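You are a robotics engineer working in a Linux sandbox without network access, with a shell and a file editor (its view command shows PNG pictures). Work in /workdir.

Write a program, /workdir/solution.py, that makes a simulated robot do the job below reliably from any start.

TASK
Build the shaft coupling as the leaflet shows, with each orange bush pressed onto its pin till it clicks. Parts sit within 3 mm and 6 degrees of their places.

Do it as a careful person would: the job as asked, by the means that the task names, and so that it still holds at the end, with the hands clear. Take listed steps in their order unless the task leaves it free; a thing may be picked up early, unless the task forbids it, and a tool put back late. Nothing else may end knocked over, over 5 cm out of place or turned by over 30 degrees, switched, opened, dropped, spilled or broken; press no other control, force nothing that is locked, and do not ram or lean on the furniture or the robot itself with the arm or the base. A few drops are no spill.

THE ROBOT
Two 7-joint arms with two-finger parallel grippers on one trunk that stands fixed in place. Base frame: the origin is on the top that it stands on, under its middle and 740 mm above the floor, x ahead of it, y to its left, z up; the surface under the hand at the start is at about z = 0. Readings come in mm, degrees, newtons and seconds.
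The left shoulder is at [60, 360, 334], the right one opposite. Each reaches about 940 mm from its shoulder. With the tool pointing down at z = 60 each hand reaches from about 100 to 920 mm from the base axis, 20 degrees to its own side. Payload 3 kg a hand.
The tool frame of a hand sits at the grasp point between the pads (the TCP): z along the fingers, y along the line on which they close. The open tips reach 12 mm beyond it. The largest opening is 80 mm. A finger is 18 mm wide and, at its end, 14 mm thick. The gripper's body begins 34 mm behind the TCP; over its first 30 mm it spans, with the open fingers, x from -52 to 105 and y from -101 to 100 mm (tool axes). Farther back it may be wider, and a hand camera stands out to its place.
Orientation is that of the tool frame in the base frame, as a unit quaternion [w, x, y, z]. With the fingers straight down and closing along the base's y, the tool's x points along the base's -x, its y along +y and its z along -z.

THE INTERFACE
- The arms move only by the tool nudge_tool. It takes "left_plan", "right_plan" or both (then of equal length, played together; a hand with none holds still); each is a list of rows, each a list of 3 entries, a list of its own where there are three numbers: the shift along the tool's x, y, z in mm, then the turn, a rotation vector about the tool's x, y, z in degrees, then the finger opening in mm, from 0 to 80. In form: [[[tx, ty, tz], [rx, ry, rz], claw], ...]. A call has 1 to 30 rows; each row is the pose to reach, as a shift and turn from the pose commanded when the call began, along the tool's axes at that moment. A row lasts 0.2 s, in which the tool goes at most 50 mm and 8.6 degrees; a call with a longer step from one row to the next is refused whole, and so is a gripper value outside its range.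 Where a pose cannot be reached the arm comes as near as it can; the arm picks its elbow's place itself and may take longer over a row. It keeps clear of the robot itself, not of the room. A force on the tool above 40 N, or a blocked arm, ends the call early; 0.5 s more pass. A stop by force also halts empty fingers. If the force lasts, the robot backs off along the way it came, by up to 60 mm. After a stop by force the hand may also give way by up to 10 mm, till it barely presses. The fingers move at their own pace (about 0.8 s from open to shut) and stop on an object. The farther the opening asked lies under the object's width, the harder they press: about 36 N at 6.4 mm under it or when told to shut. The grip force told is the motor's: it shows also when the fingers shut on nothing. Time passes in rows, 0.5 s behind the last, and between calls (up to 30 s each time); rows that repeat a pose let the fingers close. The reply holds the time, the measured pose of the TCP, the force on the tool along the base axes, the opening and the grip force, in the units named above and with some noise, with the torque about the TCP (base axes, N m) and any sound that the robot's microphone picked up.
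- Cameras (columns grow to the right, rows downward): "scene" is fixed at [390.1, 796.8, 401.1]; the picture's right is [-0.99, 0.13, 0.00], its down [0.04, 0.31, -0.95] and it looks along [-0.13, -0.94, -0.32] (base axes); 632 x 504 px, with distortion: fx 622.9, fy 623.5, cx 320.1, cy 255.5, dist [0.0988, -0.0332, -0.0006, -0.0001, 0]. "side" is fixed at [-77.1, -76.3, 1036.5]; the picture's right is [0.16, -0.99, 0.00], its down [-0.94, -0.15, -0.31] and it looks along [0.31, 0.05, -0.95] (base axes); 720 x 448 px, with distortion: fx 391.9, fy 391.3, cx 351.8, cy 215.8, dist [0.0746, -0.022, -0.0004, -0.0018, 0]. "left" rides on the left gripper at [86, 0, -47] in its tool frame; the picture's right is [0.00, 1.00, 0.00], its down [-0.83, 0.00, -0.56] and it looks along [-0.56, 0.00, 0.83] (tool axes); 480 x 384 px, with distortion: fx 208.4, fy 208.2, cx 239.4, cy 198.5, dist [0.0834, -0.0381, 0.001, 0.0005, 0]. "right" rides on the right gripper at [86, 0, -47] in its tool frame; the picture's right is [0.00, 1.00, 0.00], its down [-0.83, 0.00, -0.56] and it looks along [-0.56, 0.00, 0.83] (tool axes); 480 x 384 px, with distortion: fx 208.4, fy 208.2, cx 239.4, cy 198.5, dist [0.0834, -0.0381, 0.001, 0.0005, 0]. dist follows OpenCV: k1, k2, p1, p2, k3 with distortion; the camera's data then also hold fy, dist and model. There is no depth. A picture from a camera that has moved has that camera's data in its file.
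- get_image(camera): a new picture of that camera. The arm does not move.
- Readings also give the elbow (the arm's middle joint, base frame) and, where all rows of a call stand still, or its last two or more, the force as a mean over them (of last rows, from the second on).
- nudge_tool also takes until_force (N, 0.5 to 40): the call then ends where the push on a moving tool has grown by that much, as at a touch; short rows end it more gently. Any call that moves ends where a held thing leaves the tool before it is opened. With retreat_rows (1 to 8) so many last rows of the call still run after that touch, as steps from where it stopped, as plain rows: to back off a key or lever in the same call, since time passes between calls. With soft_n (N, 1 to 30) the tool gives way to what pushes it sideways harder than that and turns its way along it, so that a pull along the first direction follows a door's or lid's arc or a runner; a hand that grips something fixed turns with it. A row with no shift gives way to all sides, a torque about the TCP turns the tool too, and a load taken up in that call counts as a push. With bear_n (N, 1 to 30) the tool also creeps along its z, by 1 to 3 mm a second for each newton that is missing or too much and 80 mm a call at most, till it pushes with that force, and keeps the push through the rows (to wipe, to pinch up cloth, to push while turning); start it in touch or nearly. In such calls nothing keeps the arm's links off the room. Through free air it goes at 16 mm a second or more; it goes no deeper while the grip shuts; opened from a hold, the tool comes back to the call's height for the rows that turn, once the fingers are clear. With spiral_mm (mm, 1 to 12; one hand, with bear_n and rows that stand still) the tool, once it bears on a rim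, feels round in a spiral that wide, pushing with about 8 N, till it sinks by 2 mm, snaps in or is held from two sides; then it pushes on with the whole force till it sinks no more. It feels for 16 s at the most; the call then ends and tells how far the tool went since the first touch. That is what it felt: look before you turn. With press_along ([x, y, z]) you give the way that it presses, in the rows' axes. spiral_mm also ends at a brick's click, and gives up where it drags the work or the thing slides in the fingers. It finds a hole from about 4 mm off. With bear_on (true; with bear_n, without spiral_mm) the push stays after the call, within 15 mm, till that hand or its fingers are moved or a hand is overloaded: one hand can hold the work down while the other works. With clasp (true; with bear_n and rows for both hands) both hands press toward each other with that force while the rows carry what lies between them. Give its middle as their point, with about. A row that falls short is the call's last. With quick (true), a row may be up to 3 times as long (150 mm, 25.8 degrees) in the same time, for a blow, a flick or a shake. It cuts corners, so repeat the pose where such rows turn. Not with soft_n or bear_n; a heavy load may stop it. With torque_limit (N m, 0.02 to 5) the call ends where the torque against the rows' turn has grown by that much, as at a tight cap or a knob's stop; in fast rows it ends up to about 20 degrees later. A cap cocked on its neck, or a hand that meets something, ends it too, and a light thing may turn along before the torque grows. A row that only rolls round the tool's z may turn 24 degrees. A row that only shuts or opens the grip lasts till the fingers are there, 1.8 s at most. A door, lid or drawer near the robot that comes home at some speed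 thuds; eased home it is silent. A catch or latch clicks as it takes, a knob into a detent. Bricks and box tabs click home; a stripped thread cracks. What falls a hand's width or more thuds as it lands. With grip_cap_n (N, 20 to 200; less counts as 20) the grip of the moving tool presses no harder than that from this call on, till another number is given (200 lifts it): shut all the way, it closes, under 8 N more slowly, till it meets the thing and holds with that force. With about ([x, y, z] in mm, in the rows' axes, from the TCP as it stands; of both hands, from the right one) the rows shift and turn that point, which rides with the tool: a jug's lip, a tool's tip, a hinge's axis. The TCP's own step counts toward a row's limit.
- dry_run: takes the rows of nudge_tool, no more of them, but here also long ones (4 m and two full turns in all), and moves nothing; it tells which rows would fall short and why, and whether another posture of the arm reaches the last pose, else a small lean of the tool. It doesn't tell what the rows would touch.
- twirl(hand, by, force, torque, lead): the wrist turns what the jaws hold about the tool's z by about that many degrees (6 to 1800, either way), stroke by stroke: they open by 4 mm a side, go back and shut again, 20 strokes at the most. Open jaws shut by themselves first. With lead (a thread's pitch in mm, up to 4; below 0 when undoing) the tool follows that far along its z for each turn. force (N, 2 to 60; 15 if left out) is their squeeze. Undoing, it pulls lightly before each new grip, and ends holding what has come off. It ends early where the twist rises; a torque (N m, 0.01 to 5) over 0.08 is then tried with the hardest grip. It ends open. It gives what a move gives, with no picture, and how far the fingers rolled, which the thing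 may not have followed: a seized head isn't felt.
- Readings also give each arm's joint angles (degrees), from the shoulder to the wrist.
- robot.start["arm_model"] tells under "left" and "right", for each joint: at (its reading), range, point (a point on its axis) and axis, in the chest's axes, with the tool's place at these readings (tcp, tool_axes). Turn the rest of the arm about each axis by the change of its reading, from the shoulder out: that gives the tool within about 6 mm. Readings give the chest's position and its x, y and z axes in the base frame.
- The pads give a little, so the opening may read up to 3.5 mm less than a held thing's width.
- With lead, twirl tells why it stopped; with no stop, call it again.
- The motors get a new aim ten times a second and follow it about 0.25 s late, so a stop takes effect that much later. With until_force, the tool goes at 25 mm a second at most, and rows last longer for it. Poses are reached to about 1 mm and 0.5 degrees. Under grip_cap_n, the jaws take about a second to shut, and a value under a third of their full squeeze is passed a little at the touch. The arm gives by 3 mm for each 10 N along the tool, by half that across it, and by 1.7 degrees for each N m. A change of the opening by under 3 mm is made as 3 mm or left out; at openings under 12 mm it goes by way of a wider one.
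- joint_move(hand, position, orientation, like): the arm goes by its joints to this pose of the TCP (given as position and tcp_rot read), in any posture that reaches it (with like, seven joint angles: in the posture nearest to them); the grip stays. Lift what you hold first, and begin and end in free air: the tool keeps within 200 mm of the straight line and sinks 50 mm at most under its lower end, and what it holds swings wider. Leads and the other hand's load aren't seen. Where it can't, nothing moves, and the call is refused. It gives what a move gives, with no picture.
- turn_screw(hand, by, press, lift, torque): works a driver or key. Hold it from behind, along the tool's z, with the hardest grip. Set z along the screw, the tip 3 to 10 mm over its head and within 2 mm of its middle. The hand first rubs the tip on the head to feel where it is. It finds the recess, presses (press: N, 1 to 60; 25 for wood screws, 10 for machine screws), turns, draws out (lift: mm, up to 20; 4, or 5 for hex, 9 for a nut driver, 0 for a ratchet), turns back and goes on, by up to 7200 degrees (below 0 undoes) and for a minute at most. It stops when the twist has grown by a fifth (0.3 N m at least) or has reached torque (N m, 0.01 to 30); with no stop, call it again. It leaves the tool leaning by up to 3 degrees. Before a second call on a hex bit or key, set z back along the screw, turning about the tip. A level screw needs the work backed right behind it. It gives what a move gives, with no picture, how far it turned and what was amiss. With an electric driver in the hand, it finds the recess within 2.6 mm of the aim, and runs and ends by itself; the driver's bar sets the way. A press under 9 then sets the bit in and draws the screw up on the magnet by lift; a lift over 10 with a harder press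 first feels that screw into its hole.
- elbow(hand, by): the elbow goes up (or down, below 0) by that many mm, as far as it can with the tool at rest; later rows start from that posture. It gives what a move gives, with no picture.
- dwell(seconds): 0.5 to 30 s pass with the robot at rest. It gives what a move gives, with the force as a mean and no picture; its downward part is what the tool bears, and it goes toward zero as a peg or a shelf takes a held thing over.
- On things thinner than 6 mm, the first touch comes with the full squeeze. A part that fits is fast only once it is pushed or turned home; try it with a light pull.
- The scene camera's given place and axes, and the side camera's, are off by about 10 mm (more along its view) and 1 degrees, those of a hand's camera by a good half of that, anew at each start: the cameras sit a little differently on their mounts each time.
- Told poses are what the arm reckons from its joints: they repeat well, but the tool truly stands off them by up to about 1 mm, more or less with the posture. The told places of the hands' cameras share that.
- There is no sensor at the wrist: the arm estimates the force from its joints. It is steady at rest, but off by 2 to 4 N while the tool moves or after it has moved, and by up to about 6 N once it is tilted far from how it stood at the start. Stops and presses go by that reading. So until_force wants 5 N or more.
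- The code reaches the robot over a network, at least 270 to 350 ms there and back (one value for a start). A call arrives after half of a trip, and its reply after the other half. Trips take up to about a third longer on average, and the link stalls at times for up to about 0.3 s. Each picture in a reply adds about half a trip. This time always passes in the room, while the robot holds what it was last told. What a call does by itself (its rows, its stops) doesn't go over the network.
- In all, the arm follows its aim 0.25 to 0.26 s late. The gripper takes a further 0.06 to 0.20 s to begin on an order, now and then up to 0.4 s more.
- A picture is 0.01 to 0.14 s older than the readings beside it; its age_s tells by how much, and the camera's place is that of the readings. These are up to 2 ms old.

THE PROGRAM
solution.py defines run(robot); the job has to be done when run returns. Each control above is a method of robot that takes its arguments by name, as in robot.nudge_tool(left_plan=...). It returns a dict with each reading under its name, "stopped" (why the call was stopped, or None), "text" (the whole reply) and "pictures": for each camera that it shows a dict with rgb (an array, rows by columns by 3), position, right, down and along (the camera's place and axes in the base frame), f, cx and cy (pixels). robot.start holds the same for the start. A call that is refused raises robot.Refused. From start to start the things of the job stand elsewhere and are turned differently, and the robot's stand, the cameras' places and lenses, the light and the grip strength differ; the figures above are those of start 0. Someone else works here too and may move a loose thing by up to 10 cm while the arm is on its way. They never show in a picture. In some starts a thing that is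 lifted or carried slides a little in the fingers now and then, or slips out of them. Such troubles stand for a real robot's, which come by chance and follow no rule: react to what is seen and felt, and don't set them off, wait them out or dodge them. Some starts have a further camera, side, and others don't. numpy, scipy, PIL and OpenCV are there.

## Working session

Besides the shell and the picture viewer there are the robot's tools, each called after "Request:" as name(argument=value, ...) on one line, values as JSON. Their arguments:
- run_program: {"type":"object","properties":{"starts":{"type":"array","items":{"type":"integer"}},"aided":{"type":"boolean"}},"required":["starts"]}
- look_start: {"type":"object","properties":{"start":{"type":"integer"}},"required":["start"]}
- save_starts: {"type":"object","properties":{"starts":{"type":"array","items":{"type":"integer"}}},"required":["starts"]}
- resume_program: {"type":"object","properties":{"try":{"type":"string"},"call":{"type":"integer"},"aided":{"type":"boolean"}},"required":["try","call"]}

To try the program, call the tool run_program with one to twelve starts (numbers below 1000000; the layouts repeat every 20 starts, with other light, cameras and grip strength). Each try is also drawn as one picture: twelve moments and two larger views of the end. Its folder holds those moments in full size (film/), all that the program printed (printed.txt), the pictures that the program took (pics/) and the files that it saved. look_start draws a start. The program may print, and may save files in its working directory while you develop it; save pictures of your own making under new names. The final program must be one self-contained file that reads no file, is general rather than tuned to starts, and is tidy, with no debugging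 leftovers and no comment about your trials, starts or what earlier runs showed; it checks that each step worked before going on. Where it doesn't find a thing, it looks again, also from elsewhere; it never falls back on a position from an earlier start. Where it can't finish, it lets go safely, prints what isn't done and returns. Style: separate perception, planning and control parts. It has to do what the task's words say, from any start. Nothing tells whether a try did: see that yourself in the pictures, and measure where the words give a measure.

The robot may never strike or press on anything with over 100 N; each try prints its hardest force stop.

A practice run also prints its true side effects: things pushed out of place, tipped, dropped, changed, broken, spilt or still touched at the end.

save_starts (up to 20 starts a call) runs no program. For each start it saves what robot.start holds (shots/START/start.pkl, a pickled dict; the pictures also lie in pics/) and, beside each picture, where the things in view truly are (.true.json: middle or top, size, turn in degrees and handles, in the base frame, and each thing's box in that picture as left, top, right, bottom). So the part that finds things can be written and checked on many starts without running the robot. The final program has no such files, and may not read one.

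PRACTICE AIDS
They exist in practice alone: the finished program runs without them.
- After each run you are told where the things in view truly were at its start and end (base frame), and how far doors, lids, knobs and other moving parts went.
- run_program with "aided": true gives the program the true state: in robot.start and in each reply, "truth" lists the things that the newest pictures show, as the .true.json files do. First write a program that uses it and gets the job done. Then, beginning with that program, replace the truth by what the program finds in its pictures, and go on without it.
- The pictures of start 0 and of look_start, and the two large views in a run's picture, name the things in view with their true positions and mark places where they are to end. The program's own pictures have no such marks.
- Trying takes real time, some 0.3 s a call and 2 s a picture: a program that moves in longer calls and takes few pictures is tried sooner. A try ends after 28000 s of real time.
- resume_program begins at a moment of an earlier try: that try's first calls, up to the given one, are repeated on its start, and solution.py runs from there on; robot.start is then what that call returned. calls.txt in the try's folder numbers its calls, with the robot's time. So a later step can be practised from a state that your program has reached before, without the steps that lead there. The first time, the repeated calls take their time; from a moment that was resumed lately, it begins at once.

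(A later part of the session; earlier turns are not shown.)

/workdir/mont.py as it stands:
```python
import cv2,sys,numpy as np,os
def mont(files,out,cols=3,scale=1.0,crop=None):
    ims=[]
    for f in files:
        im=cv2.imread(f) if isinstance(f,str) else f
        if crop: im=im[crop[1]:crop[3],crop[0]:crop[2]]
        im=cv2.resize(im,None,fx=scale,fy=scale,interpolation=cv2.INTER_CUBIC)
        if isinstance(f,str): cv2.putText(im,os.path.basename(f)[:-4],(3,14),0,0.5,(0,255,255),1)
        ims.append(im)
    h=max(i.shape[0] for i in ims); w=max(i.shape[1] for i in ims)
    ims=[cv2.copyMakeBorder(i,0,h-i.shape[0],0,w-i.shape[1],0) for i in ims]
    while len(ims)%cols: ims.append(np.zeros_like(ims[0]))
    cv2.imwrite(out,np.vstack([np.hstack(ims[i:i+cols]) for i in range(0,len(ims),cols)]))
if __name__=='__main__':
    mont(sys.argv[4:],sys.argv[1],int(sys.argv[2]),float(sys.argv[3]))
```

```bash
cd /workdir; python3 - <<'E'
import pickle,cv2,numpy as np
from mont import mont
L=pickle.load(open('runs/003_start0/log.pkl','rb'))
P='runs/002_start0/pics/'
def cr(im,x0,y0,x1,y1,g=1.0,W=600):
    if isinstance(im,str): im=cv2.imread(im)
    im=im[y0:y1,x0:x1]; im=(255*(im/255.)**g).astype(np.uint8)
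    return cv2.resize(im,None,fx=W/(x1-x0),fy=W/(x1-x0),interpolation=cv2.INTER_CUBIC)
ims=[cr(P+'031_right.png',70,265,160,355,0.55),cr(L[2+1]['pic']['rgb'][:,:,::-1],180,255,300,375,0.55),cr(L[5]['pic']['rgb'][:,:,::-1],180,255,300,375,0.55),
cr(P+'024_right.png',140,85,305,250),cr(P+'015_right.png',0,40,80,120,0.5),cr(P+'031_right.png',160,175,325,340)]
mont(ims,'v/a.png',3,1.0)
E
```

```text
(no output)
```

View /workdir/v/a.png

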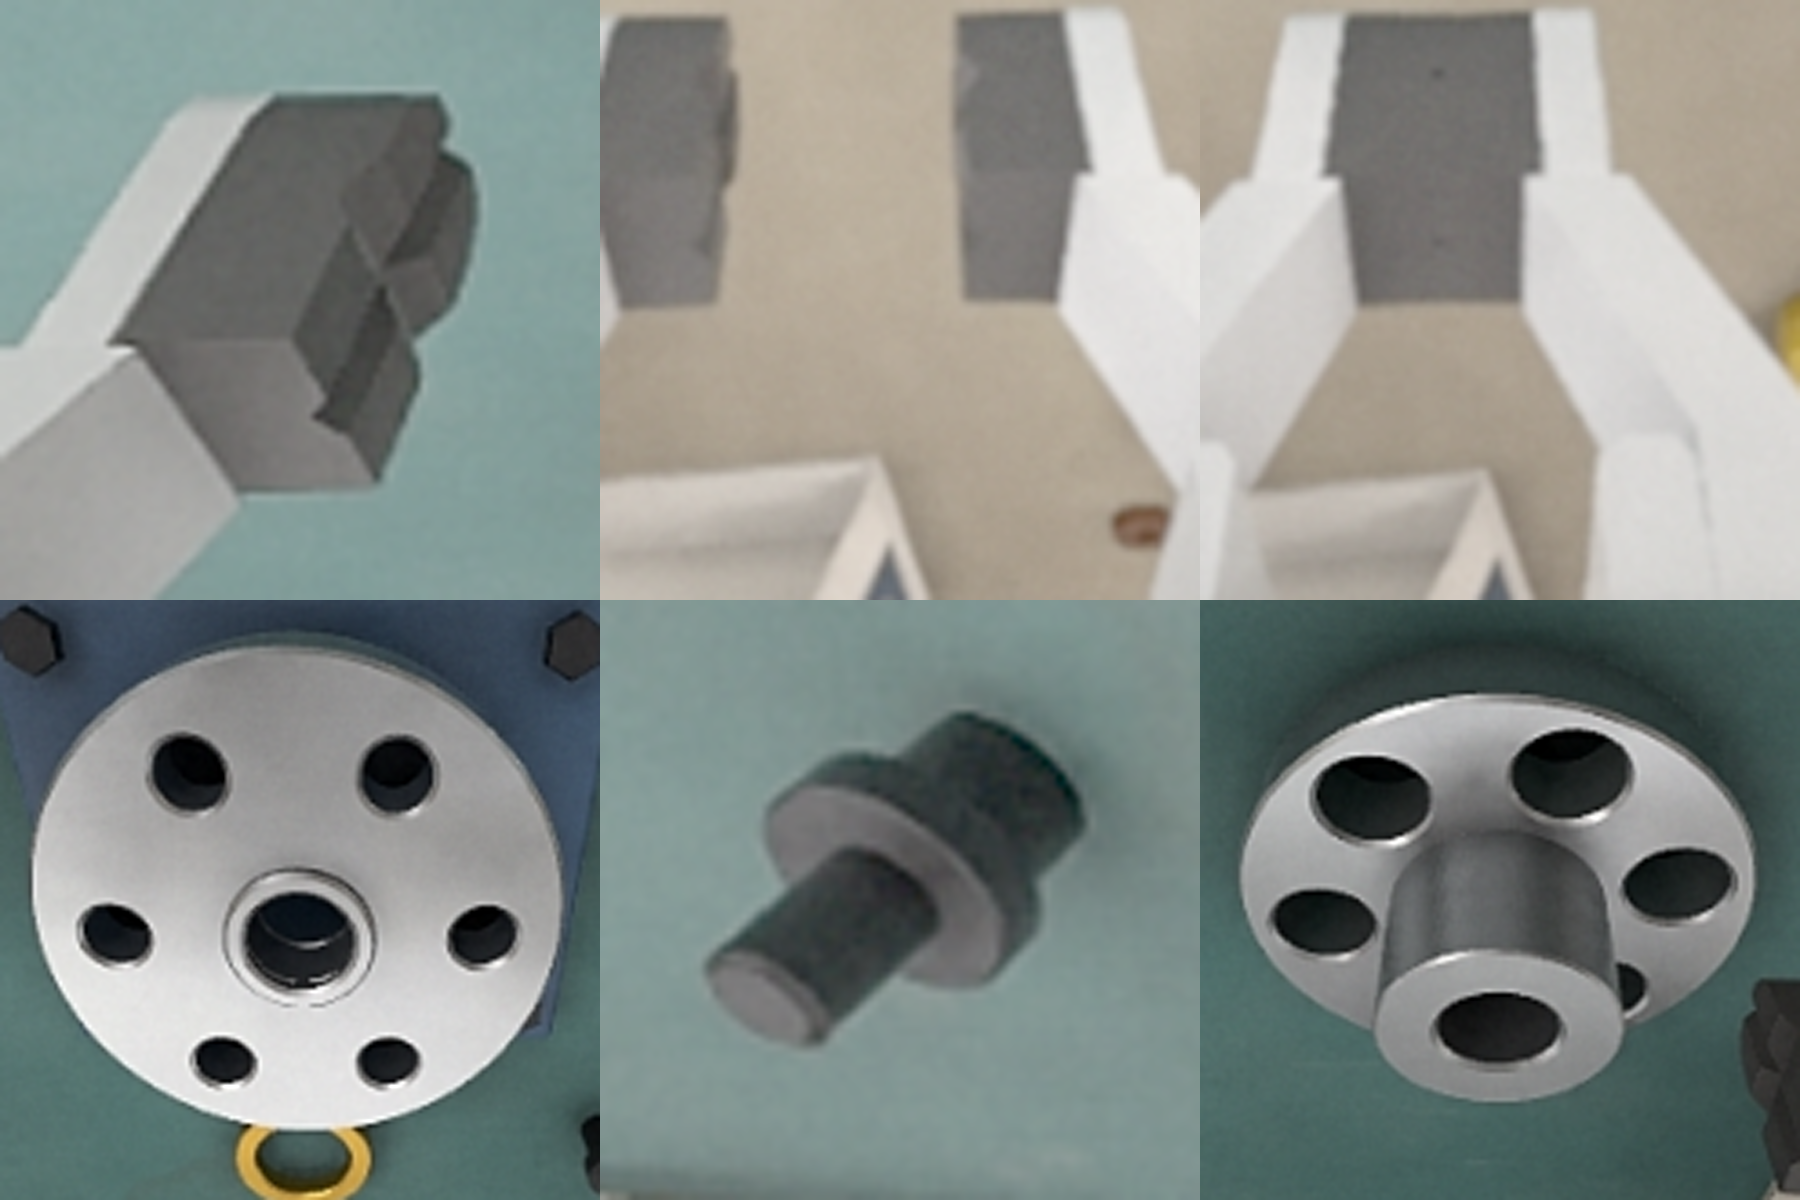

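```bash
mkdir -p /workdir/src; cd /workdir; cat > src/00_head.py <<'E'
"""Builds the pin-and-bush shaft coupling of the leaflet.

Order of work: brass ring over the spigot, six drive pins, six bushes pressed
till they click, upper half over the bushes, line-up bar through both halves.

The file has four parts: geometry, perception, planning and control.
Lengths are in mm, forces in N, and angles in radians unless a name says "deg".
"""
import cv2
import numpy as np
from scipy import ndimage
from scipy.optimize import least_squares
from scipy.spatial.transform import Rotation

E
cat > src/10_geometry.py <<'E'
# =============================================================================
# Geometry
# =============================================================================

HANDS = ("left", "right")
UP = np.array([0.0, 0.0, 1.0])
DOWN_POSE = np.diag([-1.0, 1.0, -1.0])


def unit(v):
    v = np.asarray(v, float)
    return v / np.maximum(np.linalg.norm(v, axis=-1, keepdims=True), 1e-12)


def wrap(angle, period=2 * np.pi):
    return (angle + period / 2) % period - period / 2


def axis_turn(angle, axis):
    """Rotation matrices about x (0), y (1) or z (2), for any array of angles."""
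    angle = np.asarray(angle, float)
    i, j = (axis + 1) % 3, (axis + 2) % 3
    out = np.zeros(angle.shape + (3, 3))
    out[..., axis, axis] = 1
    out[..., i, i] = out[..., j, j] = np.cos(angle)
    out[..., j, i] = np.sin(angle)
    out[..., i, j] = -out[..., j, i]
    return out


def rotvec_matrix(vector):
    return Rotation.from_rotvec(vector).as_matrix()


def matrix_rotvec(matrix):
    return Rotation.from_matrix(matrix).as_rotvec()


def tool_pose(yaw=0.0, pitch=0.0):
    """Fingers down, turned about the vertical; pitch above 0 lowers the camera's side."""
    return axis_turn(yaw, 2) @ axis_turn(-np.asarray(pitch, float), 1) @ DOWN_POSE


def yaw_of(rot):
    return np.arctan2(-rot[0, 1], rot[1, 1])


def frame_along(axis):
    """A rotation whose z is the given axis: the shortest turn from the vertical."""
    cross = np.cross(UP, axis)
    sine = np.linalg.norm(cross)
    if sine < 1e-9:
        return np.eye(3) if axis[2] > 0 else np.diag([1.0, -1.0, -1.0])
    return rotvec_matrix(cross / sine * np.arctan2(sine, axis[2]))


def heading(angle):
    angle = np.asarray(angle, float)
    return np.stack([np.cos(angle), np.sin(angle), np.zeros_like(angle)], -1)


E
cat > src/30_kin.py <<'E'
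class Kinematics:
    """Forward and closed-form inverse kinematics of one arm."""

    ELBOW = np.array([82.5, 0.0, 316.0])
    FOREARM = np.array([-82.5, 0.0, 384.0])
    TOOL = np.array([-88.0, 0.0, 207.0])

    def __init__(self, start, hand):
        model = start["arm_model"][hand]
        self.shoulder = np.array(model["point"][0]) + np.array(start["chest position"]).round()
        mirror = np.sign(model["axis"][0][2])
        self.signs = np.array([mirror, 1, mirror, 1, mirror, 1, mirror])
        self.low, self.high = np.sort(np.radians(model["range"]) * self.signs[:, None], 1).T

    def from_reading(self, degrees):
        return np.radians(degrees) * self.signs

    def to_reading(self, q):
        return [float(a) for a in np.degrees(q * self.signs)]

    def frames(self, q):
        """(rotations, origins) of links 1 to 6 and of the tool, for postures (n, 7)."""
        rot, place, out = np.eye(3), np.tile(self.shoulder, (len(q), 1)), []
        for joint in range(7):
            step = {3: self.ELBOW, 4: self.FOREARM, 6: self.TOOL}.get(joint)
            if step is not None:
                place = place + rot @ step
            rot = rot @ axis_turn(q[:, joint], 1 if joint % 2 else 2)
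            out.append((rot, place))
        return out

    def margin(self, q):
        """How far the joint nearest to its end is from it."""
        return np.minimum(q - self.low, self.high - q).min(-1)

    def solve(self, place, rot, q7):
        """The four postures (n, 4, 7) for each pose and last joint angle; NaN where none."""
        rot6 = rot @ axis_turn(-q7, 2)
        reach = place - rot6 @ self.TOOL - self.shoulder
        upper, fore = np.linalg.norm(self.ELBOW), np.linalg.norm(self.FOREARM)
        kink = np.arctan2(self.ELBOW[0], self.ELBOW[2]) - np.arctan2(self.FOREARM[0], self.FOREARM[2])
        out = np.full((len(q7), 4, 7), np.nan)
        with np.errstate(invalid="ignore", divide="ignore"):
            q4 = kink + np.arccos(((reach ** 2).sum(-1) - upper ** 2 - fore ** 2) / (2 * upper * fore))
            in4 = axis_turn(-q4, 1) @ self.ELBOW + self.FOREARM
            in6 = np.einsum("nji,nj->ni", rot6, reach)
            first = np.arcsin(-in6[:, 1] / in4[:, 0])
            for k, q5 in enumerate((first, wrap(np.pi - first))):
                q6 = np.arctan2(in4[:, 0] * np.cos(q5), in4[:, 2]) - np.arctan2(in6[:, 0], in6[:, 2])
                q6 = wrap(q6 - np.pi / 2) + np.pi / 2
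                rot3 = rot6 @ axis_turn(-q6, 1) @ axis_turn(-q5, 2) @ axis_turn(-q4, 1)
                for m, s in enumerate((1, -1)):
                    q1 = np.arctan2(s * rot3[:, 1, 2], s * rot3[:, 0, 2])
                    q2 = s * np.arccos(np.clip(rot3[:, 2, 2], -1, 1))
                    q3 = np.arctan2(s * rot3[:, 2, 1], -s * rot3[:, 2, 0])
                    out[:, 2 * k + m] = np.stack([q1, q2, q3, q4, q5, q6, q7], -1)
        return out


E
cat > t_kin.py <<'E'
import pickle
for f in ('00_head','10_geometry','30_kin'): exec(open(f'src/{f}.py').read())
np.set_printoptions(precision=1,suppress=True,linewidth=200)
S=pickle.load(open('shots/0/start.pkl','rb'))
for l in pickle.load(open('runs/003_start0/log.pkl','rb'))[-3:]:
  st=l['state']
  for h in HANDS:
    K=Kinematics(S,h); q=K.from_reading(st[h+'_joint angles']); R,p=K.frames(q[None])[-1]
    qq=st[h+'_tcp_rot']; R0=Rotation.from_quat([*qq[1:],qq[0]]).as_matrix()
    sol=K.solve(p,R,q[6:7])[0]
    print(h,p[0]-st[h+'_position'],np.degrees(matrix_rotvec(R0.T@R[0])),np.nanmin(np.abs(sol-q).max(1)))
# back-project scene pixels on planes
def ray(p,uv):
    K=np.array([[p['f'],0,p['cx']],[0,p['fy'],p['cy']],[0,0,1]])
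    n=cv2.undistortPoints(np.array(uv,float).reshape(-1,1,2),K,np.array(p['dist']))[:,0]
    return n[:,:1]*p['right']+n[:,1:]*p['down']+p['along']
p=S['pictures']['scene']
for name,uv in dict(baseL=(487,335),baseR=(560,335),basetop=(523,322),plateFront=(472,282),plateFrontLow=(478,292),plateBack=(605,275),pole0L=(519,275),pole0R=(545,275),pole1L=(598,0),pole1R=(630,0)).items():
    d=ray(p,[uv])[0]; print(name,p['position']+d*(-p['position'][1]/d[1]))
E
python3 t_kin.py; python3 - <<'E'
import cv2
from mont import mont
a=cv2.imread('shots/9/pics/000_side.png')[220:448,330:560]; b=cv2.imread('shots/13/pics/000_scene.png')[130:358,40:270]; c=cv2.imread('shots/18/pics/000_side.png')[130:358,130:360]; d=cv2.imread('shots/18/pics/000_scene.png')[360:504,160:390]
mont([a,b,c,d],'v/a.png',4,2.0)
E
```

```text
left [0.3 0.1 0.2] [-0. -0. -0.] 4.440892098500626e-16
right [-0.  1.  0.] [0. 0. 0.] 9.71445146547012e-16
left [-0.  -0.3 -0.3] [-0. -0.  0.] 3.3306690738754696e-16
right [-0.1  1.   0. ] [0. 0. 0.] 9.71445146547012e-16
left [-0.4 -0.1 -0.3] [ 0.  0. -0.] 6.661338147750939e-16
right [0.4 0.2 0.1] [-0.1 -0.1 -0.1] 3.4083846855992306e-13
baseL [35.3  0.  -2.2]
baseR [-76.7   0.   -8.6]
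basetop [-17.5   0.   15.7]
plateFront [64.5  0.  82.4]
plateFrontLow [54.4  0.  66.6]
plateBack [-132.4    0.    83.5]
pole0L [-3.9  0.  89.7]
pole0R [-42.6   0.   87.8]
pole1L [-63.1   0.  448.1]
pole1R [-104.4    0.   447.4]
```

View /workdir/v/a.png

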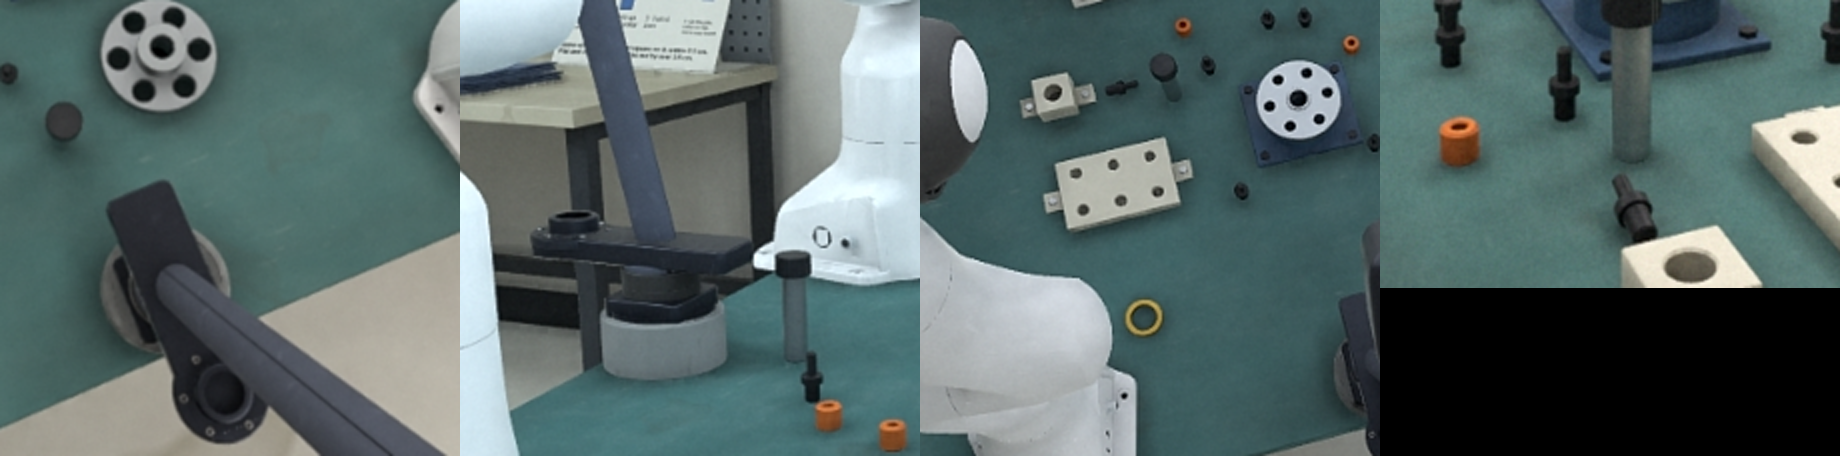

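```bash
cd /workdir; cat > src/31_solids.py <<'E'
class Box:
    """An upright box, as an obstacle."""

    def __init__(self, centre, size, z_range, yaw=0.0):
        self.centre = np.array([centre[0], centre[1], np.mean(z_range)])
        self.half = np.array([size[0], size[1], z_range[1] - z_range[0]]) / 2
        self.rot = axis_turn(yaw, 2)
        self.reach = np.linalg.norm(self.half)

    def distance(self, points):
        out = np.abs((points - self.centre) @ self.rot) - self.half
        return np.linalg.norm(np.maximum(out, 0), axis=-1) + np.minimum(out.max(-1), 0)


class Cylinder:
    """A flat-ended cylinder between two points, as an obstacle."""

    def __init__(self, a, b, radius):
        a, b = np.asarray(a, float), np.asarray(b, float)
        self.centre, self.axis = (a + b) / 2, unit(b - a)
        self.half, self.radius = np.linalg.norm(b - a) / 2, radius
        self.reach = np.hypot(self.half, radius)

    def distance(self, points):
        offset = points - self.centre
        along = offset @ self.axis
        side = np.sqrt(np.maximum((offset ** 2).sum(-1) - along ** 2, 0)) - self.radius
        end = np.abs(along) - self.half
        return np.hypot(np.maximum(side, 0), np.maximum(end, 0)) + np.minimum(np.maximum(side, end), 0)


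class Convex:
    """The space behind a set of planes (point, outward normal), as an obstacle."""

    centre, reach = np.zeros(3), np.inf

    def __init__(self, planes):
        self.normals = unit([normal for _, normal in planes])
        self.offsets = np.einsum("ij,ij->i", self.normals, np.array([p for p, _ in planes], float))

    def distance(self, points):
        return (points @ self.normals.T - self.offsets).max(-1)


def clearance(solids, points, radii=0.0, horizon=80.0):
    """Least gap between the solids and each set of spheres (..., n, 3), up to the horizon."""
    flat = points.reshape(-1, 3)
    slack = horizon + np.max(radii)
    low, high = flat.min(0) - slack, flat.max(0) + slack
    gap = np.full(points.shape[:-2], horizon)
    for solid in solids:
        if np.all(solid.centre + solid.reach > low) and np.all(solid.centre - solid.reach < high):
            gap = np.minimum(gap, (solid.distance(points) - radii).min(-1))
    return gap


E
cat > src/32_body.py <<'E'
def sphere_chain(a, b, radius, count):
    return [[*p, radius] for p in np.linspace(a, b, count)]


# Spheres (x, y, z, radius) that wrap each link, in the frames of Kinematics.frames.
LINK_SPHERES = {
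    1: sphere_chain([0, -72, 0], [0, 72, 0], 58, 3) + sphere_chain([0, 0, 75], [0, 0, 235], 58, 4),
    2: sphere_chain([82, -52, 316], [82, 52, 316], 57, 3) + [[40, 0, 275, 55]],
    3: sphere_chain([-82, 0, 60], [-82, 0, 170], 57, 3) + [[-40, 0, 30, 55]],
    4: sphere_chain([0, -78, 0], [0, 78, 0], 50, 3) + sphere_chain([0, -75, -65], [0, -55, -165], 35, 3)
    + sphere_chain([0, 75, -65], [0, 55, -165], 35, 3),
    5: sphere_chain([-88, 0, -30], [-88, 0, 20], 50, 2) + [[-45, 0, 0, 50]],
    6: [[0, 0, -140, 48]] + [[x, y, -122, 30] for x in (-42, 42) for y in (-42, 42)]
    + sphere_chain([0, -78, -84], [0, 78, -84], 33, 5) + sphere_chain([0, -84, -54], [0, 84, -54], 26, 6)
    + [[90, 0, -55, 22], [55, 0, -70, 12], [-40, 0, -70, 24]]
    + [[0, y, z, 15] for y in (-48, 0, 48) for z in (-22, 0)],
}

# The parts of the robot that do not move: the two arm bases and the camera mast.
MAST = [Cylinder([-8, 0, 0], [-8, 0, 70], 58), Box([-22, 0], [200, 60], (66, 94)),
        Cylinder([-10, 0, 80], [-150, 0, 900], 24), Box([-150, 0], [260, 300], (820, 1100))]


def arm_base(shoulder):
    x, y, z = shoulder
    return [Cylinder([x, y, 0], [x, y, z], 66), Cylinder([x, y, 0], [x, y, 60], 80),
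            Box([x - 75, y], [160, 194], (0, 25)), Box([x - 65, y], [130, 150], (0, 140))]


class ArmShape:
    """One arm as a set of spheres."""

    def __init__(self, kinematics):
        self.kinematics = kinematics
        self.local = {link: np.array(s, float) for link, s in LINK_SPHERES.items()}
        self.radii = np.concatenate([s[:, 3] for s in self.local.values()])
        self.links = np.concatenate([[link] * len(s) for link, s in self.local.items()])

    def centres(self, frames):
        return np.concatenate([frames[link][1][:, None] + s[:, :3] @ frames[link][0].transpose(0, 2, 1)
                               for link, s in self.local.items()], 1)


def sphere_gap(a, radii_a, b, radii_b):
    """Least gap between two sets of spheres, for each posture."""
    squares = (a ** 2).sum(-1)[:, :, None] + (b ** 2).sum(-1)[:, None] - 2 * a @ b.transpose(0, 2, 1)
    return (np.sqrt(np.maximum(squares, 0)) - radii_a[:, None] - radii_b).min((1, 2))


E
cat > src/33_motion.py <<'E'
class MotionPlanner:
    """Chooses postures and joint paths that keep clear of the robot and the room."""

    JOINT_MARGIN = np.radians(4)
    ROBOT_GAP, ROOM_GAP = 12.0, 14.0
    JOINT_WEIGHTS = np.array([1.0, 1.0, 0.8, 0.8, 0.6, 0.6, 0.25])

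    def __init__(self, start):
        self.arms = {hand: Kinematics(start, hand) for hand in HANDS}
        self.shapes = {hand: ArmShape(self.arms[hand]) for hand in HANDS}
        self.bases = {hand: arm_base(self.arms[hand].shoulder) for hand in HANDS}
        self.fixed = MAST + self.bases["left"] + self.bases["right"]
        self.posture = {}
        self.random = np.random.default_rng(1)

    def tool(self, hand, q):
        rot, place = self.arms[hand].frames(q[None])[-1]
        return place[0], rot[0]

    def gaps(self, hand, q, room, load=None, partner=True, with_hand=True):
        """Gap to the robot and gap to the room for postures (n, 7); load: held spheres."""
        shape, other = self.shapes[hand], HANDS[hand == "left"]
        frames = self.arms[hand].frames(q)
        centres, radii, links = shape.centres(frames), shape.radii, shape.links
        if load is not None:
            held = frames[6][1][:, None] + load[:, :3] @ frames[6][0].transpose(0, 2, 1)
            centres = np.concatenate([centres, held], 1)
            radii, links = np.r_[radii, load[:, 3]], np.r_[links, [6] * len(load)]
        outer, upper = links >= 4, links == 1
        far = (links >= 3) & (with_hand | (links < 6))
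        robot = np.minimum(clearance(MAST, centres[:, far | (links < 3)], radii[far | (links < 3)]),
                           clearance(self.bases["left"] + self.bases["right"], centres[:, far], radii[far]))
        robot = np.minimum(robot, sphere_gap(centres[:, outer], radii[outer], centres[:, upper], radii[upper]))
        if partner:
            theirs = self.shapes[other].centres(self.arms[other].frames(self.posture[other][None]))
            robot = np.minimum(robot, sphere_gap(centres, radii, theirs, self.shapes[other].radii) - 15)
        moving = (links >= 2) & (with_hand | (links < 6))
        return robot, clearance(room, centres[:, moving], radii[moving])

    def postures(self, hand, place, rot):
        """All postures, sampled over the last joint, that hold the tool in a pose."""
        arm = self.arms[hand]
        q7 = np.arange(arm.low[6], arm.high[6], np.radians(4))
        q = arm.solve(np.asarray(place, float), rot, q7).reshape(-1, 7)
        return q[arm.margin(q) > self.JOINT_MARGIN]

    def follow(self, hand, q, place, rot):
        """For each posture, the nearest one that holds the tool in a nearby pose (NaN if none)."""
        arm = self.arms[hand]
        shifts = np.radians([0, -3, 3, -8, 8, -16, 16])
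        q7 = (q[:, 6:] + shifts).ravel()
        options = arm.solve(np.asarray(place, float), rot, q7).reshape(len(q), -1, 7)
        change = np.abs(options - q[:, None]).max(-1)
        change[~(arm.margin(options) > self.JOINT_MARGIN)] = np.inf
        best = change.argmin(1)
        out = options[np.arange(len(q)), best]
        out[change.min(1) > np.radians(35)] = np.nan
        return out

    def strain(self, hand, q):
        """How awkward postures are: near joint ends, twisted, or stretched out."""
        near_end = np.maximum(np.radians(20) - self.arms[hand].margin(q), 0)
        stretched = np.maximum(np.radians(50) - q[:, 3], 0)
        return 5 * near_end + 0.5 * np.abs(q[:, 2]) + 0.7 * np.abs(q[:, 4]) + 3 * stretched

    def travel(self, a, b):
        return np.linalg.norm((a - b) * self.JOINT_WEIGHTS, axis=-1)

    def ranked(self, hand, place, rot, room, load=None, partner=True):
        """Clear postures for a pose with their costs, the best first."""
        q = self.postures(hand, place, rot)
        if len(q) == 0:
            return q, np.zeros(0)
        robot, free = self.gaps(hand, q, room, load, partner)
        keep = (robot > self.ROBOT_GAP) & (free > self.ROOM_GAP)
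        cost = self.strain(hand, q) + 0.25 * self.travel(q, self.posture[hand]) + np.maximum(50 - robot, 0) / 30
        order = np.argsort(cost[keep])
        return q[keep][order], cost[keep][order]

    def is_free(self, hand, a, b, room, load, max_tilt):
        """Whether the straight joint move from a to b is clear and stays near its chord."""
        share = np.linspace(0, 1, int(np.abs(a - b).max() / np.radians(2.5)) + 4)[:, None]
        q = a + share * (b - a)
        rot, place = self.arms[hand].frames(q)[-1]
        tilt = np.arccos(np.clip(-rot[:, 2, 2], -1, 1))
        if (np.linalg.norm(place - place[0] - share * (place[-1] - place[0]), axis=1).max() > 130
                or place[:, 2].min() < min(place[0, 2], place[-1, 2]) - 30
                or tilt.max() > max(tilt[0], tilt[-1]) + max_tilt):
            return False
        robot, free = self.gaps(hand, q, room, load)
        return (robot.min() >= min(self.ROBOT_GAP, robot[0] - 1, robot[-1] - 1)
                and free.min() >= min(self.ROOM_GAP, free[0] - 1, free[-1] - 1))

    def waypoints(self, hand, a, b, room, load):
        """Clear postures with the tool high up and near upright, spread between a and b."""
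        arm, count = self.arms[hand], 1500
        q = a + self.random.uniform(-0.1, 1.1, (count, 1)) * (b - a) + self.random.normal(0, 0.3, (count, 7))
        rot, place = arm.frames(q)[-1]
        place[:, 2] = self.random.uniform(190, 380, count)
        upright = tool_pose(np.arctan2(-rot[:, 0, 1], rot[:, 1, 1]))
        options = arm.solve(place, upright, q[:, 6])
        change = np.nan_to_num(self.travel(options, q[:, None]), nan=np.inf)
        q = options[np.arange(count), change.argmin(1)]
        q = q[arm.margin(q) > self.JOINT_MARGIN][:250]
        if len(q) == 0:
            return q
        robot, free = self.gaps(hand, q, room, load)
        return q[(robot > self.ROBOT_GAP + 8) & (free > self.ROOM_GAP + 8)]

    def path(self, hand, goal, room, load=None, max_tilt=np.radians(25)):
        """Postures to pass through on the way to the goal, or None: a lazy roadmap search."""
        start = self.posture[hand]
        if self.is_free(hand, start, goal, room, load, max_tilt):
            return [goal]
        nodes = np.vstack([start, goal, self.waypoints(hand, start, goal, room, load)])
        length = self.travel(nodes[:, None], nodes[None])
        cost = length + 0.3 * length ** 2 + 0.5
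        cost[0, 1] = cost[1, 0] = np.inf
        checked = set()
        for _ in range(300):
            _, before = dijkstra(cost, indices=0, return_predecessors=True)
            if before[1] < 0:
                return None
            route = [1]
            while route[0] != 0:
                route.insert(0, before[route[0]])
            for i, j in zip(route, route[1:]):
                if (i, j) not in checked:
                    if not self.is_free(hand, nodes[i], nodes[j], room, load, max_tilt):
                        cost[i, j] = cost[j, i] = np.inf
                        break
                    checked.add((i, j))
            else:
                return list(nodes[route[1:]])
        return None


E
sed -i 's/^from scipy.optimize import least_squares/from scipy.optimize import least_squares\nfrom scipy.sparse.csgraph import dijkstra/' src/00_head.py
cat > x_collect.py <<'E'
import pickle,time
LOG=[]
def q2R(q): return Rotation.from_quat([q[1],q[2],q[3],q[0]]).as_matrix()
def R2q(R):
    q=Rotation.from_matrix(R).as_quat(); return [float(q[3]),float(q[0]),float(q[1]),float(q[2])]
def extra(r):
    return [l for l in r['text'].split('\n') if not l.startswith(('time_s','left_','right_','chest','left joints','right joints'))]
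ROOM=[Box([300,0],[2000,3000],(-100,110)),Convex([([400,0,0],[-1,0,0.6]),([0,0,268],UP)]),Convex([([740,0,0],[-1,0,0])])]
class X:
    def __init__(s,robot):
        s.r=robot; s.P=MotionPlanner(robot.start); s.upd(robot.start)
    def upd(s,r):
        s.last=r
        for h in HANDS: s.P.posture[h]=s.P.arms[h].from_reading(r[h+'_joint angles'])
    def pose(s,h): return np.array(s.last[h+'_position']),q2R(s.last[h+'_tcp_rot'])
    def go(s,h,p=None,R=None,w=80,step=45,astep=8,hold=0,**kw):
        p0,R0=s.pose(h); p=p0 if p is None else np.array(p,float); R=R0 if R is None else R
        d=R0.T@(p-p0); rv=np.degrees(matrix_rotvec(R0.T@R))
        n=int(max(1,np.ceil(np.linalg.norm(d)/step),np.ceil(np.linalg.norm(rv)/astep)))
        rows=[[list(map(float,d*k/n)),list(map(float,rv*k/n)),float(w)] for k in range(1,n+1)]
        rows+=[rows[-1]]*hold
        r=s.r.nudge_tool(**{h+'_plan':rows},**kw); s.upd(r)
        print(h[0],'go',np.round(p,1),'->',r[h+'_position'],'F',r[h+'_wrist_force'],'w',r[h+'_width'],r[h+'_gripper_force'],'t',r['time_s'],r['stopped'] or '',extra(r))
        return r
    def jm(s,h,p,R,room=ROOM):
        t=time.time()
        Q,c=s.P.ranked(h,p,R,room)
        if not len(Q): print('no posture',h,p); return False
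        path=s.P.path(h,Q[0],room)
        if path is None: print('no path',h,p); return False
        t=time.time()-t
        for q in path:
            pp,RR=s.P.tool(h,q); t0=s.last['time_s']; q0=s.P.posture[h]
            try: r=s.r.joint_move(hand=h,position=[float(v) for v in pp],orientation=R2q(RR),like=s.P.arms[h].to_reading(q))
            except s.r.Refused as e: print('REFUSED',h,pp,e); return False
            s.upd(r)
            print(h[0],'jm',np.round(pp),'err',np.round(np.array(r[h+'_position'])-pp,1),'q',np.round(np.degrees(q)).astype(int),'qerr %.1f dq %.0f dt %.1f plan %.2f'%(np.degrees(np.abs(q-s.P.posture[h]).max()),np.degrees(np.abs(q-q0).max()),r['time_s']-t0,t),r['stopped'] or '',extra(r))
        return True
    def shot(s,c,tag=''):
        r=s.r.get_image(camera=c); LOG.append(dict(cam=c,tag=tag,pic=r['pictures'][c],state={k:v for k,v in s.last.items() if k!='pictures'},truth=r.get('truth')))
        return r
def save(): pickle.dump(LOG,open('log.pkl','wb'))
E
cat > x1.py <<'E'
def run(robot):
    x=X(robot); rad=np.radians
    for h in HANDS:
        p,R=x.pose(h); x.go(h,[min(p[0],520),p[1],max(p[2],345)])
    SG=dict(left=1,right=-1)
    def park(h): x.jm(h,[260,SG[h]*640,330],tool_pose(SG[h]*rad(55)))
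    park('right')
    T=None
    for h in HANDS:
        s=SG[h]
        for px,py,yaw in ((410,420,0),(280,370,0),(170,150,-60),(260,40,-30),(410,170,0)):
            if x.jm(h,[px,s*py,230],tool_pose(s*rad(yaw),rad(-30))):
                r=x.shot(h,'survey')
                for t in r['truth']:
                    if t['name'].startswith('lower'): T=np.array(t['centre'])
        if T is None: T=np.array([310,0,0])
        base=np.arctan2(T[1]-s*360,T[0]-60)*0.5
        for yaw,z,pitch,off in ((-90,140,0,0),(-30,140,0,0),(30,140,0,0),(90,140,0,0),(0,140,-25,35),(0,200,0,20)):
            if x.jm(h,np.array([T[0],T[1],z])+off*heading(base),tool_pose(base+rad(yaw),rad(pitch))): x.shot(h,'cal')
        x.go(h,w=40,hold=3); x.shot(h,'fing'); x.go(h,w=80,hold=3)
        park(h)
    save()
E
cat src/00_head.py src/10_geometry.py src/3[0-3]*.py x_collect.py x1.py > solution.py
```

```text
(no output)
```

Request:
run_program(starts=[0], aided=true)

```text
start 0: the program ran to its end; ended at 97 s after 60 calls; force stops 0; side effects: none; picture: runs/004_start0/film.png
truly, at the start (base frame, mm): brass distance ring middle [381.0, -46.0, 4.0], turned -140.0 degrees; drive pin middle [361.0, 282.0, 24.0], turned -99.0 degrees; drive pin middle [408.0, 150.0, 20.0], turned 140.0 degrees; drive pin middle [151.0, -27.0, 20.0], turned -126.0 degrees; drive pin middle [437.0, -115.0, 20.0], turned 49.0 degrees; drive pin middle [373.0, 46.0, 20.0], turned -40.0 degrees; drive pin middle [173.0, 252.0, 20.0], turned -96.0 degrees; upper coupling half middle [410.0, -331.0, 22.0], turned 99.0 degrees; line-up bar middle [328.0, 99.0, 47.0], turned 53.0 degrees; orange bush middle [105.0, -228.0, 9.0], turned -23.0 degrees; orange bush middle [363.0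, -240.0, 9.0], turned 167.0 degrees; orange bush middle [277.0, -246.0, 9.0], turned -78.0 degrees; orange bush middle [440.0, 3.0, 9.0], turned -106.0 degrees; orange bush middle [179.0, -278.0, 9.0], turned -89.0 degrees; orange bush middle [234.0, -184.0, 9.0], turned 179.0 degrees; leaflet middle [589.0, -35.0, 133.0], turned -95.0 degrees
truly, at the end (base frame, mm): brass distance ring middle [381.0, -46.0, 4.0], turned -140.0 degrees; drive pin middle [361.0, 282.0, 24.0], turned -99.0 degrees; drive pin middle [408.0, 150.0, 20.0], turned 140.0 degrees; drive pin middle [151.0, -27.0, 20.0], turned -126.0 degrees; drive pin middle [437.0, -115.0, 20.0], turned 49.0 degrees; drive pin middle [373.0, 46.0, 20.0], turned -40.0 degrees; drive pin middle [173.0, 252.0, 20.0], turned -96.0 degrees; upper coupling half middle [410.0, -331.0, 22.0], turned 99.0 degrees; line-up bar middle [328.0, 99.0, 47.0], turned 53.0 degrees; orange bush middle [105.0, -228.0, 9.0], turned -23.0 degrees; orange bush middle [363.0, -240.0, 9.0], turned 167.0 degrees; orange bush middle [277.0, -246.0, 9.0], turned -78.0 degrees; orange bush middle [440.0, 3.0, 9.0], turned -106.0 degrees; orange bush middle [179.0, -278.0, 9.0], turned -89.0 degrees; orange bush middle [234.0, -184.0, 9.0], turned 179.0 degrees
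 []
l jm [ 318. -190.  225.] err [ 0.  -0.2 -0.1] q [-103   22   41  112  -18   52  -71] qerr 2.6 dq 33 dt 2.5 plan 0.09  []
l jm [310. -58. 140.] err [-0.   0.2 -0.2] q [-50  18  -6 122 -10  62 -19] qerr 0.8 dq 53 dt 2.6 plan 0.09  []
l jm [297. -50. 200.] err [ 0.2 -0.3  0.3] q [-121   -2   61  141    2   39  -31] qerr 17.9 dq 72 dt 3.3 plan 0.02  []
l go [297.4 -50.5 200.3] -> [297.4, -50.4, 200.1] F [1.6, -0.7, 0.4] w 40.0 0.0 t 42.9  []
l go [297.4 -50.4 200.1] -> [297.4, -50.4, 200.1] F [1.4, -0.8, 0.5] w 80.0 0.0 t 45.5  []
l jm [462. 361. 278.] err [-0.3  0.4  0.3] q [-29 -24  28 149  14  53 -14] qerr 1.8 dq 75 dt 3.3 plan 0.07  []
l jm [260. 640. 330.] err [-0.2  0.6  0. ] q [ 50 -37   4 154   3  63  -3] qerr 1.1 dq 77 dt 3.1 plan 0.07  []
r jm [ 410. -420.  230.] err [-0.5  0.8 -0.5] q [  1  -7  -8 140  -5  76  -5] qerr 1.0 dq 56 dt 2.7 plan 0.02  []
r jm [ 280. -370.  230.] err [-0.1  0.2 -0.1] q [ -1 -31  -1 163  -1  78  -1] qerr 0.6 dq 25 dt 2.3 plan 0.01  []
r jm [ 170. -150.  230.] err [-0.1 -0.1  0.1] q [ 56 -28   6 160   3  78  -1] qerr 1.3 dq 56 dt 3.1 plan 0.01  []
r jm [260. -40. 230.] err [ 0.3 -0.1  0.3] q [ 24  -5  29 138  13  75  15] qerr 0.4 dq 31 dt 2.5 plan 0.02  []
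r jm [ 410. -170.  230.] err [0.1 0.2 0.2] q [ 85  -2 -62 134  10  75  19] qerr 10.3 dq 90 dt 3.8 plan 0.01  []
r jm [280. -40. 140.] err [0.1 0.4 0. ] q [ -8 -10  67 158  21  28 103] qerr 0.9 dq 119 dt 5.0 plan 0.01  []
r jm [280. -40. 140.] err [ 0.4  0.1 -0.4] q [ 36  -5  21 158   4  26  55] qerr 1.7 dq 48 dt 2.8 plan 0.01  []
r jm [280. -40. 140.] err [0.5 0.3 0.5] q [ 36  -5  21 158   4  26  -5] qerr 2.0 dq 59 dt 2.9 plan 0.02  []
r jm [280. -40. 140.] err [0.6 0.2 0.4] q [ 65  -5 -10 158  -2  26 -61] qerr 2.9 dq 56 dt 2.9 plan 0.01  []
r jm [396. -58. 243.] err [-0.2  0.1  0.2] q [ 51  -9  -9 143  -2  46 -27] qerr 0.7 dq 35 dt 2.3 plan 0.08  []
r jm [311. -24. 140.] err [-0.1 -0.3 -0.4] q [ 47   9   3 136  10  58  15] qerr 0.9 dq 42 dt 2.1 plan 0.08  []
r jm [298. -31. 200.] err [0.1 0.4 0.1] q [ 56 -12  -2 154  -1  38  27] qerr 2.4 dq 21 dt 2.2 plan 0.02  []
r go [297.8 -30.3 200.1] -> [297.6, -30.3, 200.3] F [0.9, 3.1, -1.0] w 40.0 0.0 t 89.0  []
r go [297.6 -30.3 200.3] -> [297.6, -30.3, 200.3] F [0.7, 3.1, -0.9] w 80.0 0.1 t 91.5  []
r jm [ 419. -241.  265.] err [ 0.2 -0.2 -0.5] q [ 11 -25   8 155   4  50   8] qerr 0.4 dq 43 dt 2.3 plan 0.08  []
r jm [ 260. -640.  330.] err [-0.5 -0.   0.2] q [-50 -37  -4 154  -3  63   3] qerr 1.1 dq 61 dt 2.8 plan 0.08  []
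```

```bash
cd /workdir; cut -c1-220 runs/004_start0/printed.txt | head -40
```

```text
l go [520.  223.1 349.2] -> [520.2, 223.1, 349.1] F [1.2, -0.3, -0.6] w 80.0 0.0 t 0.9  []
r go [ 520.  -256.8  354.7] -> [520.0, -257.3, 354.0] F [1.5, 2.1, 2.3] w 80.0 0.0 t 1.9  []
r jm [ 260. -640.  330.] err [-0.1 -0.5  0.2] q [-57 -37   3 154   2  63  -1] qerr 1.4 dq 64 dt 2.9 plan 0.02  []
l jm [410. 420. 230.] err [-0.5  0.1  0.2] q [ -1  -7   8 140   5  76   5] qerr 2.3 dq 20 dt 1.7 plan 0.01  []
l jm [280. 370. 230.] err [-0.6 -0.4 -0.1] q [  1 -31   1 163   1  78   1] qerr 0.3 dq 25 dt 2.4 plan 0.02  []
l jm [170. 150. 230.] err [ 0.1  0.1 -0. ] q [-56 -28  -6 160  -3  78   1] qerr 1.3 dq 57 dt 3.3 plan 0.01  []
l jm [260.  40. 230.] err [ 0.5  0.4 -0.1] q [-24  -5 -29 138 -13  75 -15] qerr 1.3 dq 31 dt 2.3 plan 0.01  []
l jm [410. 170. 230.] err [ 0.1 -0.1 -0.1] q [-85  -2  62 134 -10  75 -19] qerr 7.9 dq 89 dt 3.9 plan 0.03  []
l jm [280. -40. 140.] err [-0.2 -0.4  0.1] q [-74   5  13 146  -2  29  61] qerr 1.9 dq 80 dt 3.5 plan 0.01  []
l jm [280. -40. 140.] err [-0.5 -0.2 -0.3] q [-74   5  13 146  -2  29   1] qerr 3.7 dq 60 dt 2.9 plan 0.02  []
l jm [280. -40. 140.] err [-0.4 -0.3  0. ] q [-74   5  13 146  -2  29 -59] qerr 5.5 dq 60 dt 2.9 plan 0.02  []
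l jm [ 346. -119.  241.] err [ 0.5 -0.4  0.2] q [-106   12   48  123  -11   50  -99] qerr 1.8 dq 41 dt 2.6 plan 0.07  []
l jm [280. -40. 140.] err [ 0.5  0.2 -0.1] q [-136   17   71  144  -30   33  -99] qerr 1.7 dq 27 dt 1.7 plan 0.07  []
l jm [ 318. -190.  225.] err [ 0.  -0.2 -0.1] q [-103   22   41  112  -18   52  -71] qerr 2.6 dq 33 dt 2.5 plan 0.09  []
l jm [310. -58. 140.] err [-0.   0.2 -0.2] q [-50  18  -6 122 -10  62 -19] qerr 0.8 dq 53 dt 2.6 plan 0.09  []
l jm [297. -50. 200.] err [ 0.2 -0.3  0.3] q [-121   -2   61  141    2   39  -31] qerr 17.9 dq 72 dt 3.3 plan 0.02  []
l go [297.4 -50.5 200.3] -> [297.4, -50.4, 200.1] F [1.6, -0.7, 0.4] w 40.0 0.0 t 42.9  []
l go [297.4 -50.4 200.1] -> [297.4, -50.4, 200.1] F [1.4, -0.8, 0.5] w 80.0 0.0 t 45.5  []
l jm [462. 361. 278.] err [-0.3  0.4  0.3] q [-29 -24  28 149  14  53 -14] qerr 1.8 dq 75 dt 3.3 plan 0.07  []
l jm [260. 640. 330.] err [-0.2  0.6  0. ] q [ 50 -37   4 154   3  63  -3] qerr 1.1 dq 77 dt 3.1 plan 0.07  []
r jm [ 410. -420.  230.] err [-0.5  0.8 -0.5] q [  1  -7  -8 140  -5  76  -5] qerr 1.0 dq 56 dt 2.7 plan 0.02  []
r jm [ 280. -370.  230.] err [-0.1  0.2 -0.1] q [ -1 -31  -1 163  -1  78  -1] qerr 0.6 dq 25 dt 2.3 plan 0.01  []
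r jm [ 170. -150.  230.] err [-0.1 -0.1  0.1] q [ 56 -28   6 160   3  78  -1] qerr 1.3 dq 56 dt 3.1 plan 0.01  []
r jm [260. -40. 230.] err [ 0.3 -0.1  0.3] q [ 24  -5  29 138  13  75  15] qerr 0.4 dq 31 dt 2.5 plan 0.02  []
r jm [ 410. -170.  230.] err [0.1 0.2 0.2] q [ 85  -2 -62 134  10  75  19] qerr 10.3 dq 90 dt 3.8 plan 0.01  []
r jm [280. -40. 140.] err [0.1 0.4 0. ] q [ -8 -10  67 158  21  28 103] qerr 0.9 dq 119 dt 5.0 plan 0.01  []
r jm [280. -40. 140.] err [ 0.4  0.1 -0.4] q [ 36  -5  21 158   4  26  55] qerr 1.7 dq 48 dt 2.8 plan 0.01  []
r jm [280. -40. 140.] err [0.5 0.3 0.5] q [ 36  -5  21 158   4  26  -5] qerr 2.0 dq 59 dt 2.9 plan 0.02  []
r jm [280. -40. 140.] err [0.6 0.2 0.4] q [ 65  -5 -10 158  -2  26 -61] qerr 2.9 dq 56 dt 2.9 plan 0.01  []
r jm [396. -58. 243.] err [-0.2  0.1  0.2] q [ 51  -9  -9 143  -2  46 -27] qerr 0.7 dq 35 dt 2.3 plan 0.08  []
r jm [311. -24. 140.] err [-0.1 -0.3 -0.4] q [ 47   9   3 136  10  58  15] qerr 0.9 dq 42 dt 2.1 plan 0.08  []
r jm [298. -31. 200.] err [0.1 0.4 0.1] q [ 56 -12  -2 154  -1  38  27] qerr 2.4 dq 21 dt 2.2 plan 0.02  []
r go [297.8 -30.3 200.1] -> [297.6, -30.3, 200.3] F [0.9, 3.1, -1.0] w 40.0 0.0 t 89.0  []
r go [297.6 -30.3 200.3] -> [297.6, -30.3, 200.3] F [0.7, 3.1, -0.9] w 80.0 0.1 t 91.5  []
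r jm [ 419. -241.  265.] err [ 0.2 -0.2 -0.5] q [ 11 -25   8 155   4  50   8] qerr 0.4 dq 43 dt 2.3 plan 0.08  []
r jm [ 260. -640.  330.] err [-0.5 -0.   0.2] q [-50 -37  -4 154  -3  63   3] qerr 1.1 dq 61 dt 2.8 plan 0.08  []
```

```bash
cd /workdir; python3 - <<'E'
import pickle,cv2,numpy as np
from mont import mont
L=pickle.load(open('runs/004_start0/log.pkl','rb'))
mont([l['pic']['rgb'][:,:,::-1].copy() for l in L if l['cam']=='left'],'v/a.png',4,1.0)
for l in L:
    st=l['state'];h=l['cam'];p=l['pic']
    from scipy.spatial.transform import Rotation as Rot
    q=st[h+'_tcp_rot']; R=Rot.from_quat([*q[1:],q[0]]).as_matrix()
    C=np.stack([p['right'],p['down'],p['along']],1)
    print(h,np.round(R.T@(p['position']-st[h+'_position']),2),np.round(Rot.from_matrix(R.T@C).as_euler('xyz',degrees=True),2))
E
```

```text
left [ 85.62   0.48 -47.32] [-3.429e+01  4.000e-02  9.011e+01]
left [ 86.11   0.43 -47.95] [-3.416e+01 -3.000e-02  9.008e+01]
left [ 86.35   0.18 -47.14] [-3.422e+01 -1.000e-02  8.995e+01]
left [ 86.74  -0.23 -47.45] [-3.423e+01  6.000e-02  9.007e+01]
left [ 86.26   0.1  -47.64] [-3.423e+01  7.000e-02  9.005e+01]
left [ 86.98   0.16 -47.17] [-3.420e+01  1.000e-02  9.002e+01]
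left [ 86.51   0.69 -47.15] [-34.23  -0.1   90.16]
left [ 86.11   0.43 -47.5 ] [-3.417e+01 -7.000e-02  9.001e+01]
left [ 85.76  -0.94 -47.17] [-34.29   0.11  89.59]
left [ 8.630e+01 -4.000e-02 -4.742e+01] [-3.415e+01 -6.000e-02  8.986e+01]
left [ 86.01   0.51 -47.53] [-3.411e+01  9.000e-02  9.006e+01]
left [ 86.15   0.67 -47.37] [-3.428e+01 -8.000e-02  9.007e+01]
right [ 86.22   0.27 -47.08] [-34.31  -0.22  90.08]
right [ 85.96   0.16 -47.12] [-3.422e+01  5.000e-02  8.995e+01]
right [ 85.69   0.23 -47.54] [-34.2    0.12  90.04]
right [ 85.96   0.48 -47.02] [-34.22   0.09  89.99]
right [ 86.17   0.6  -47.19] [-34.19  -0.13  90.02]
right [ 86.38  -0.44 -47.34] [-3.423e+01  7.000e-02  9.003e+01]
right [ 86.38   0.72 -47.56] [-34.28  -0.    90.1 ]
right [ 85.87   0.75 -47.47] [-3.418e+01  7.000e-02  9.008e+01]
right [ 85.08   0.46 -47.25] [-3.422e+01 -3.000e-02  9.015e+01]
right [ 86.02   0.23 -47.48] [-34.21   0.09  89.87]
right [ 86.18   0.62 -47.4 ] [-3.428e+01 -2.000e-02  8.981e+01]
right [ 85.91   0.65 -47.1 ] [-3.423e+01 -2.000e-02  8.993e+01]
```

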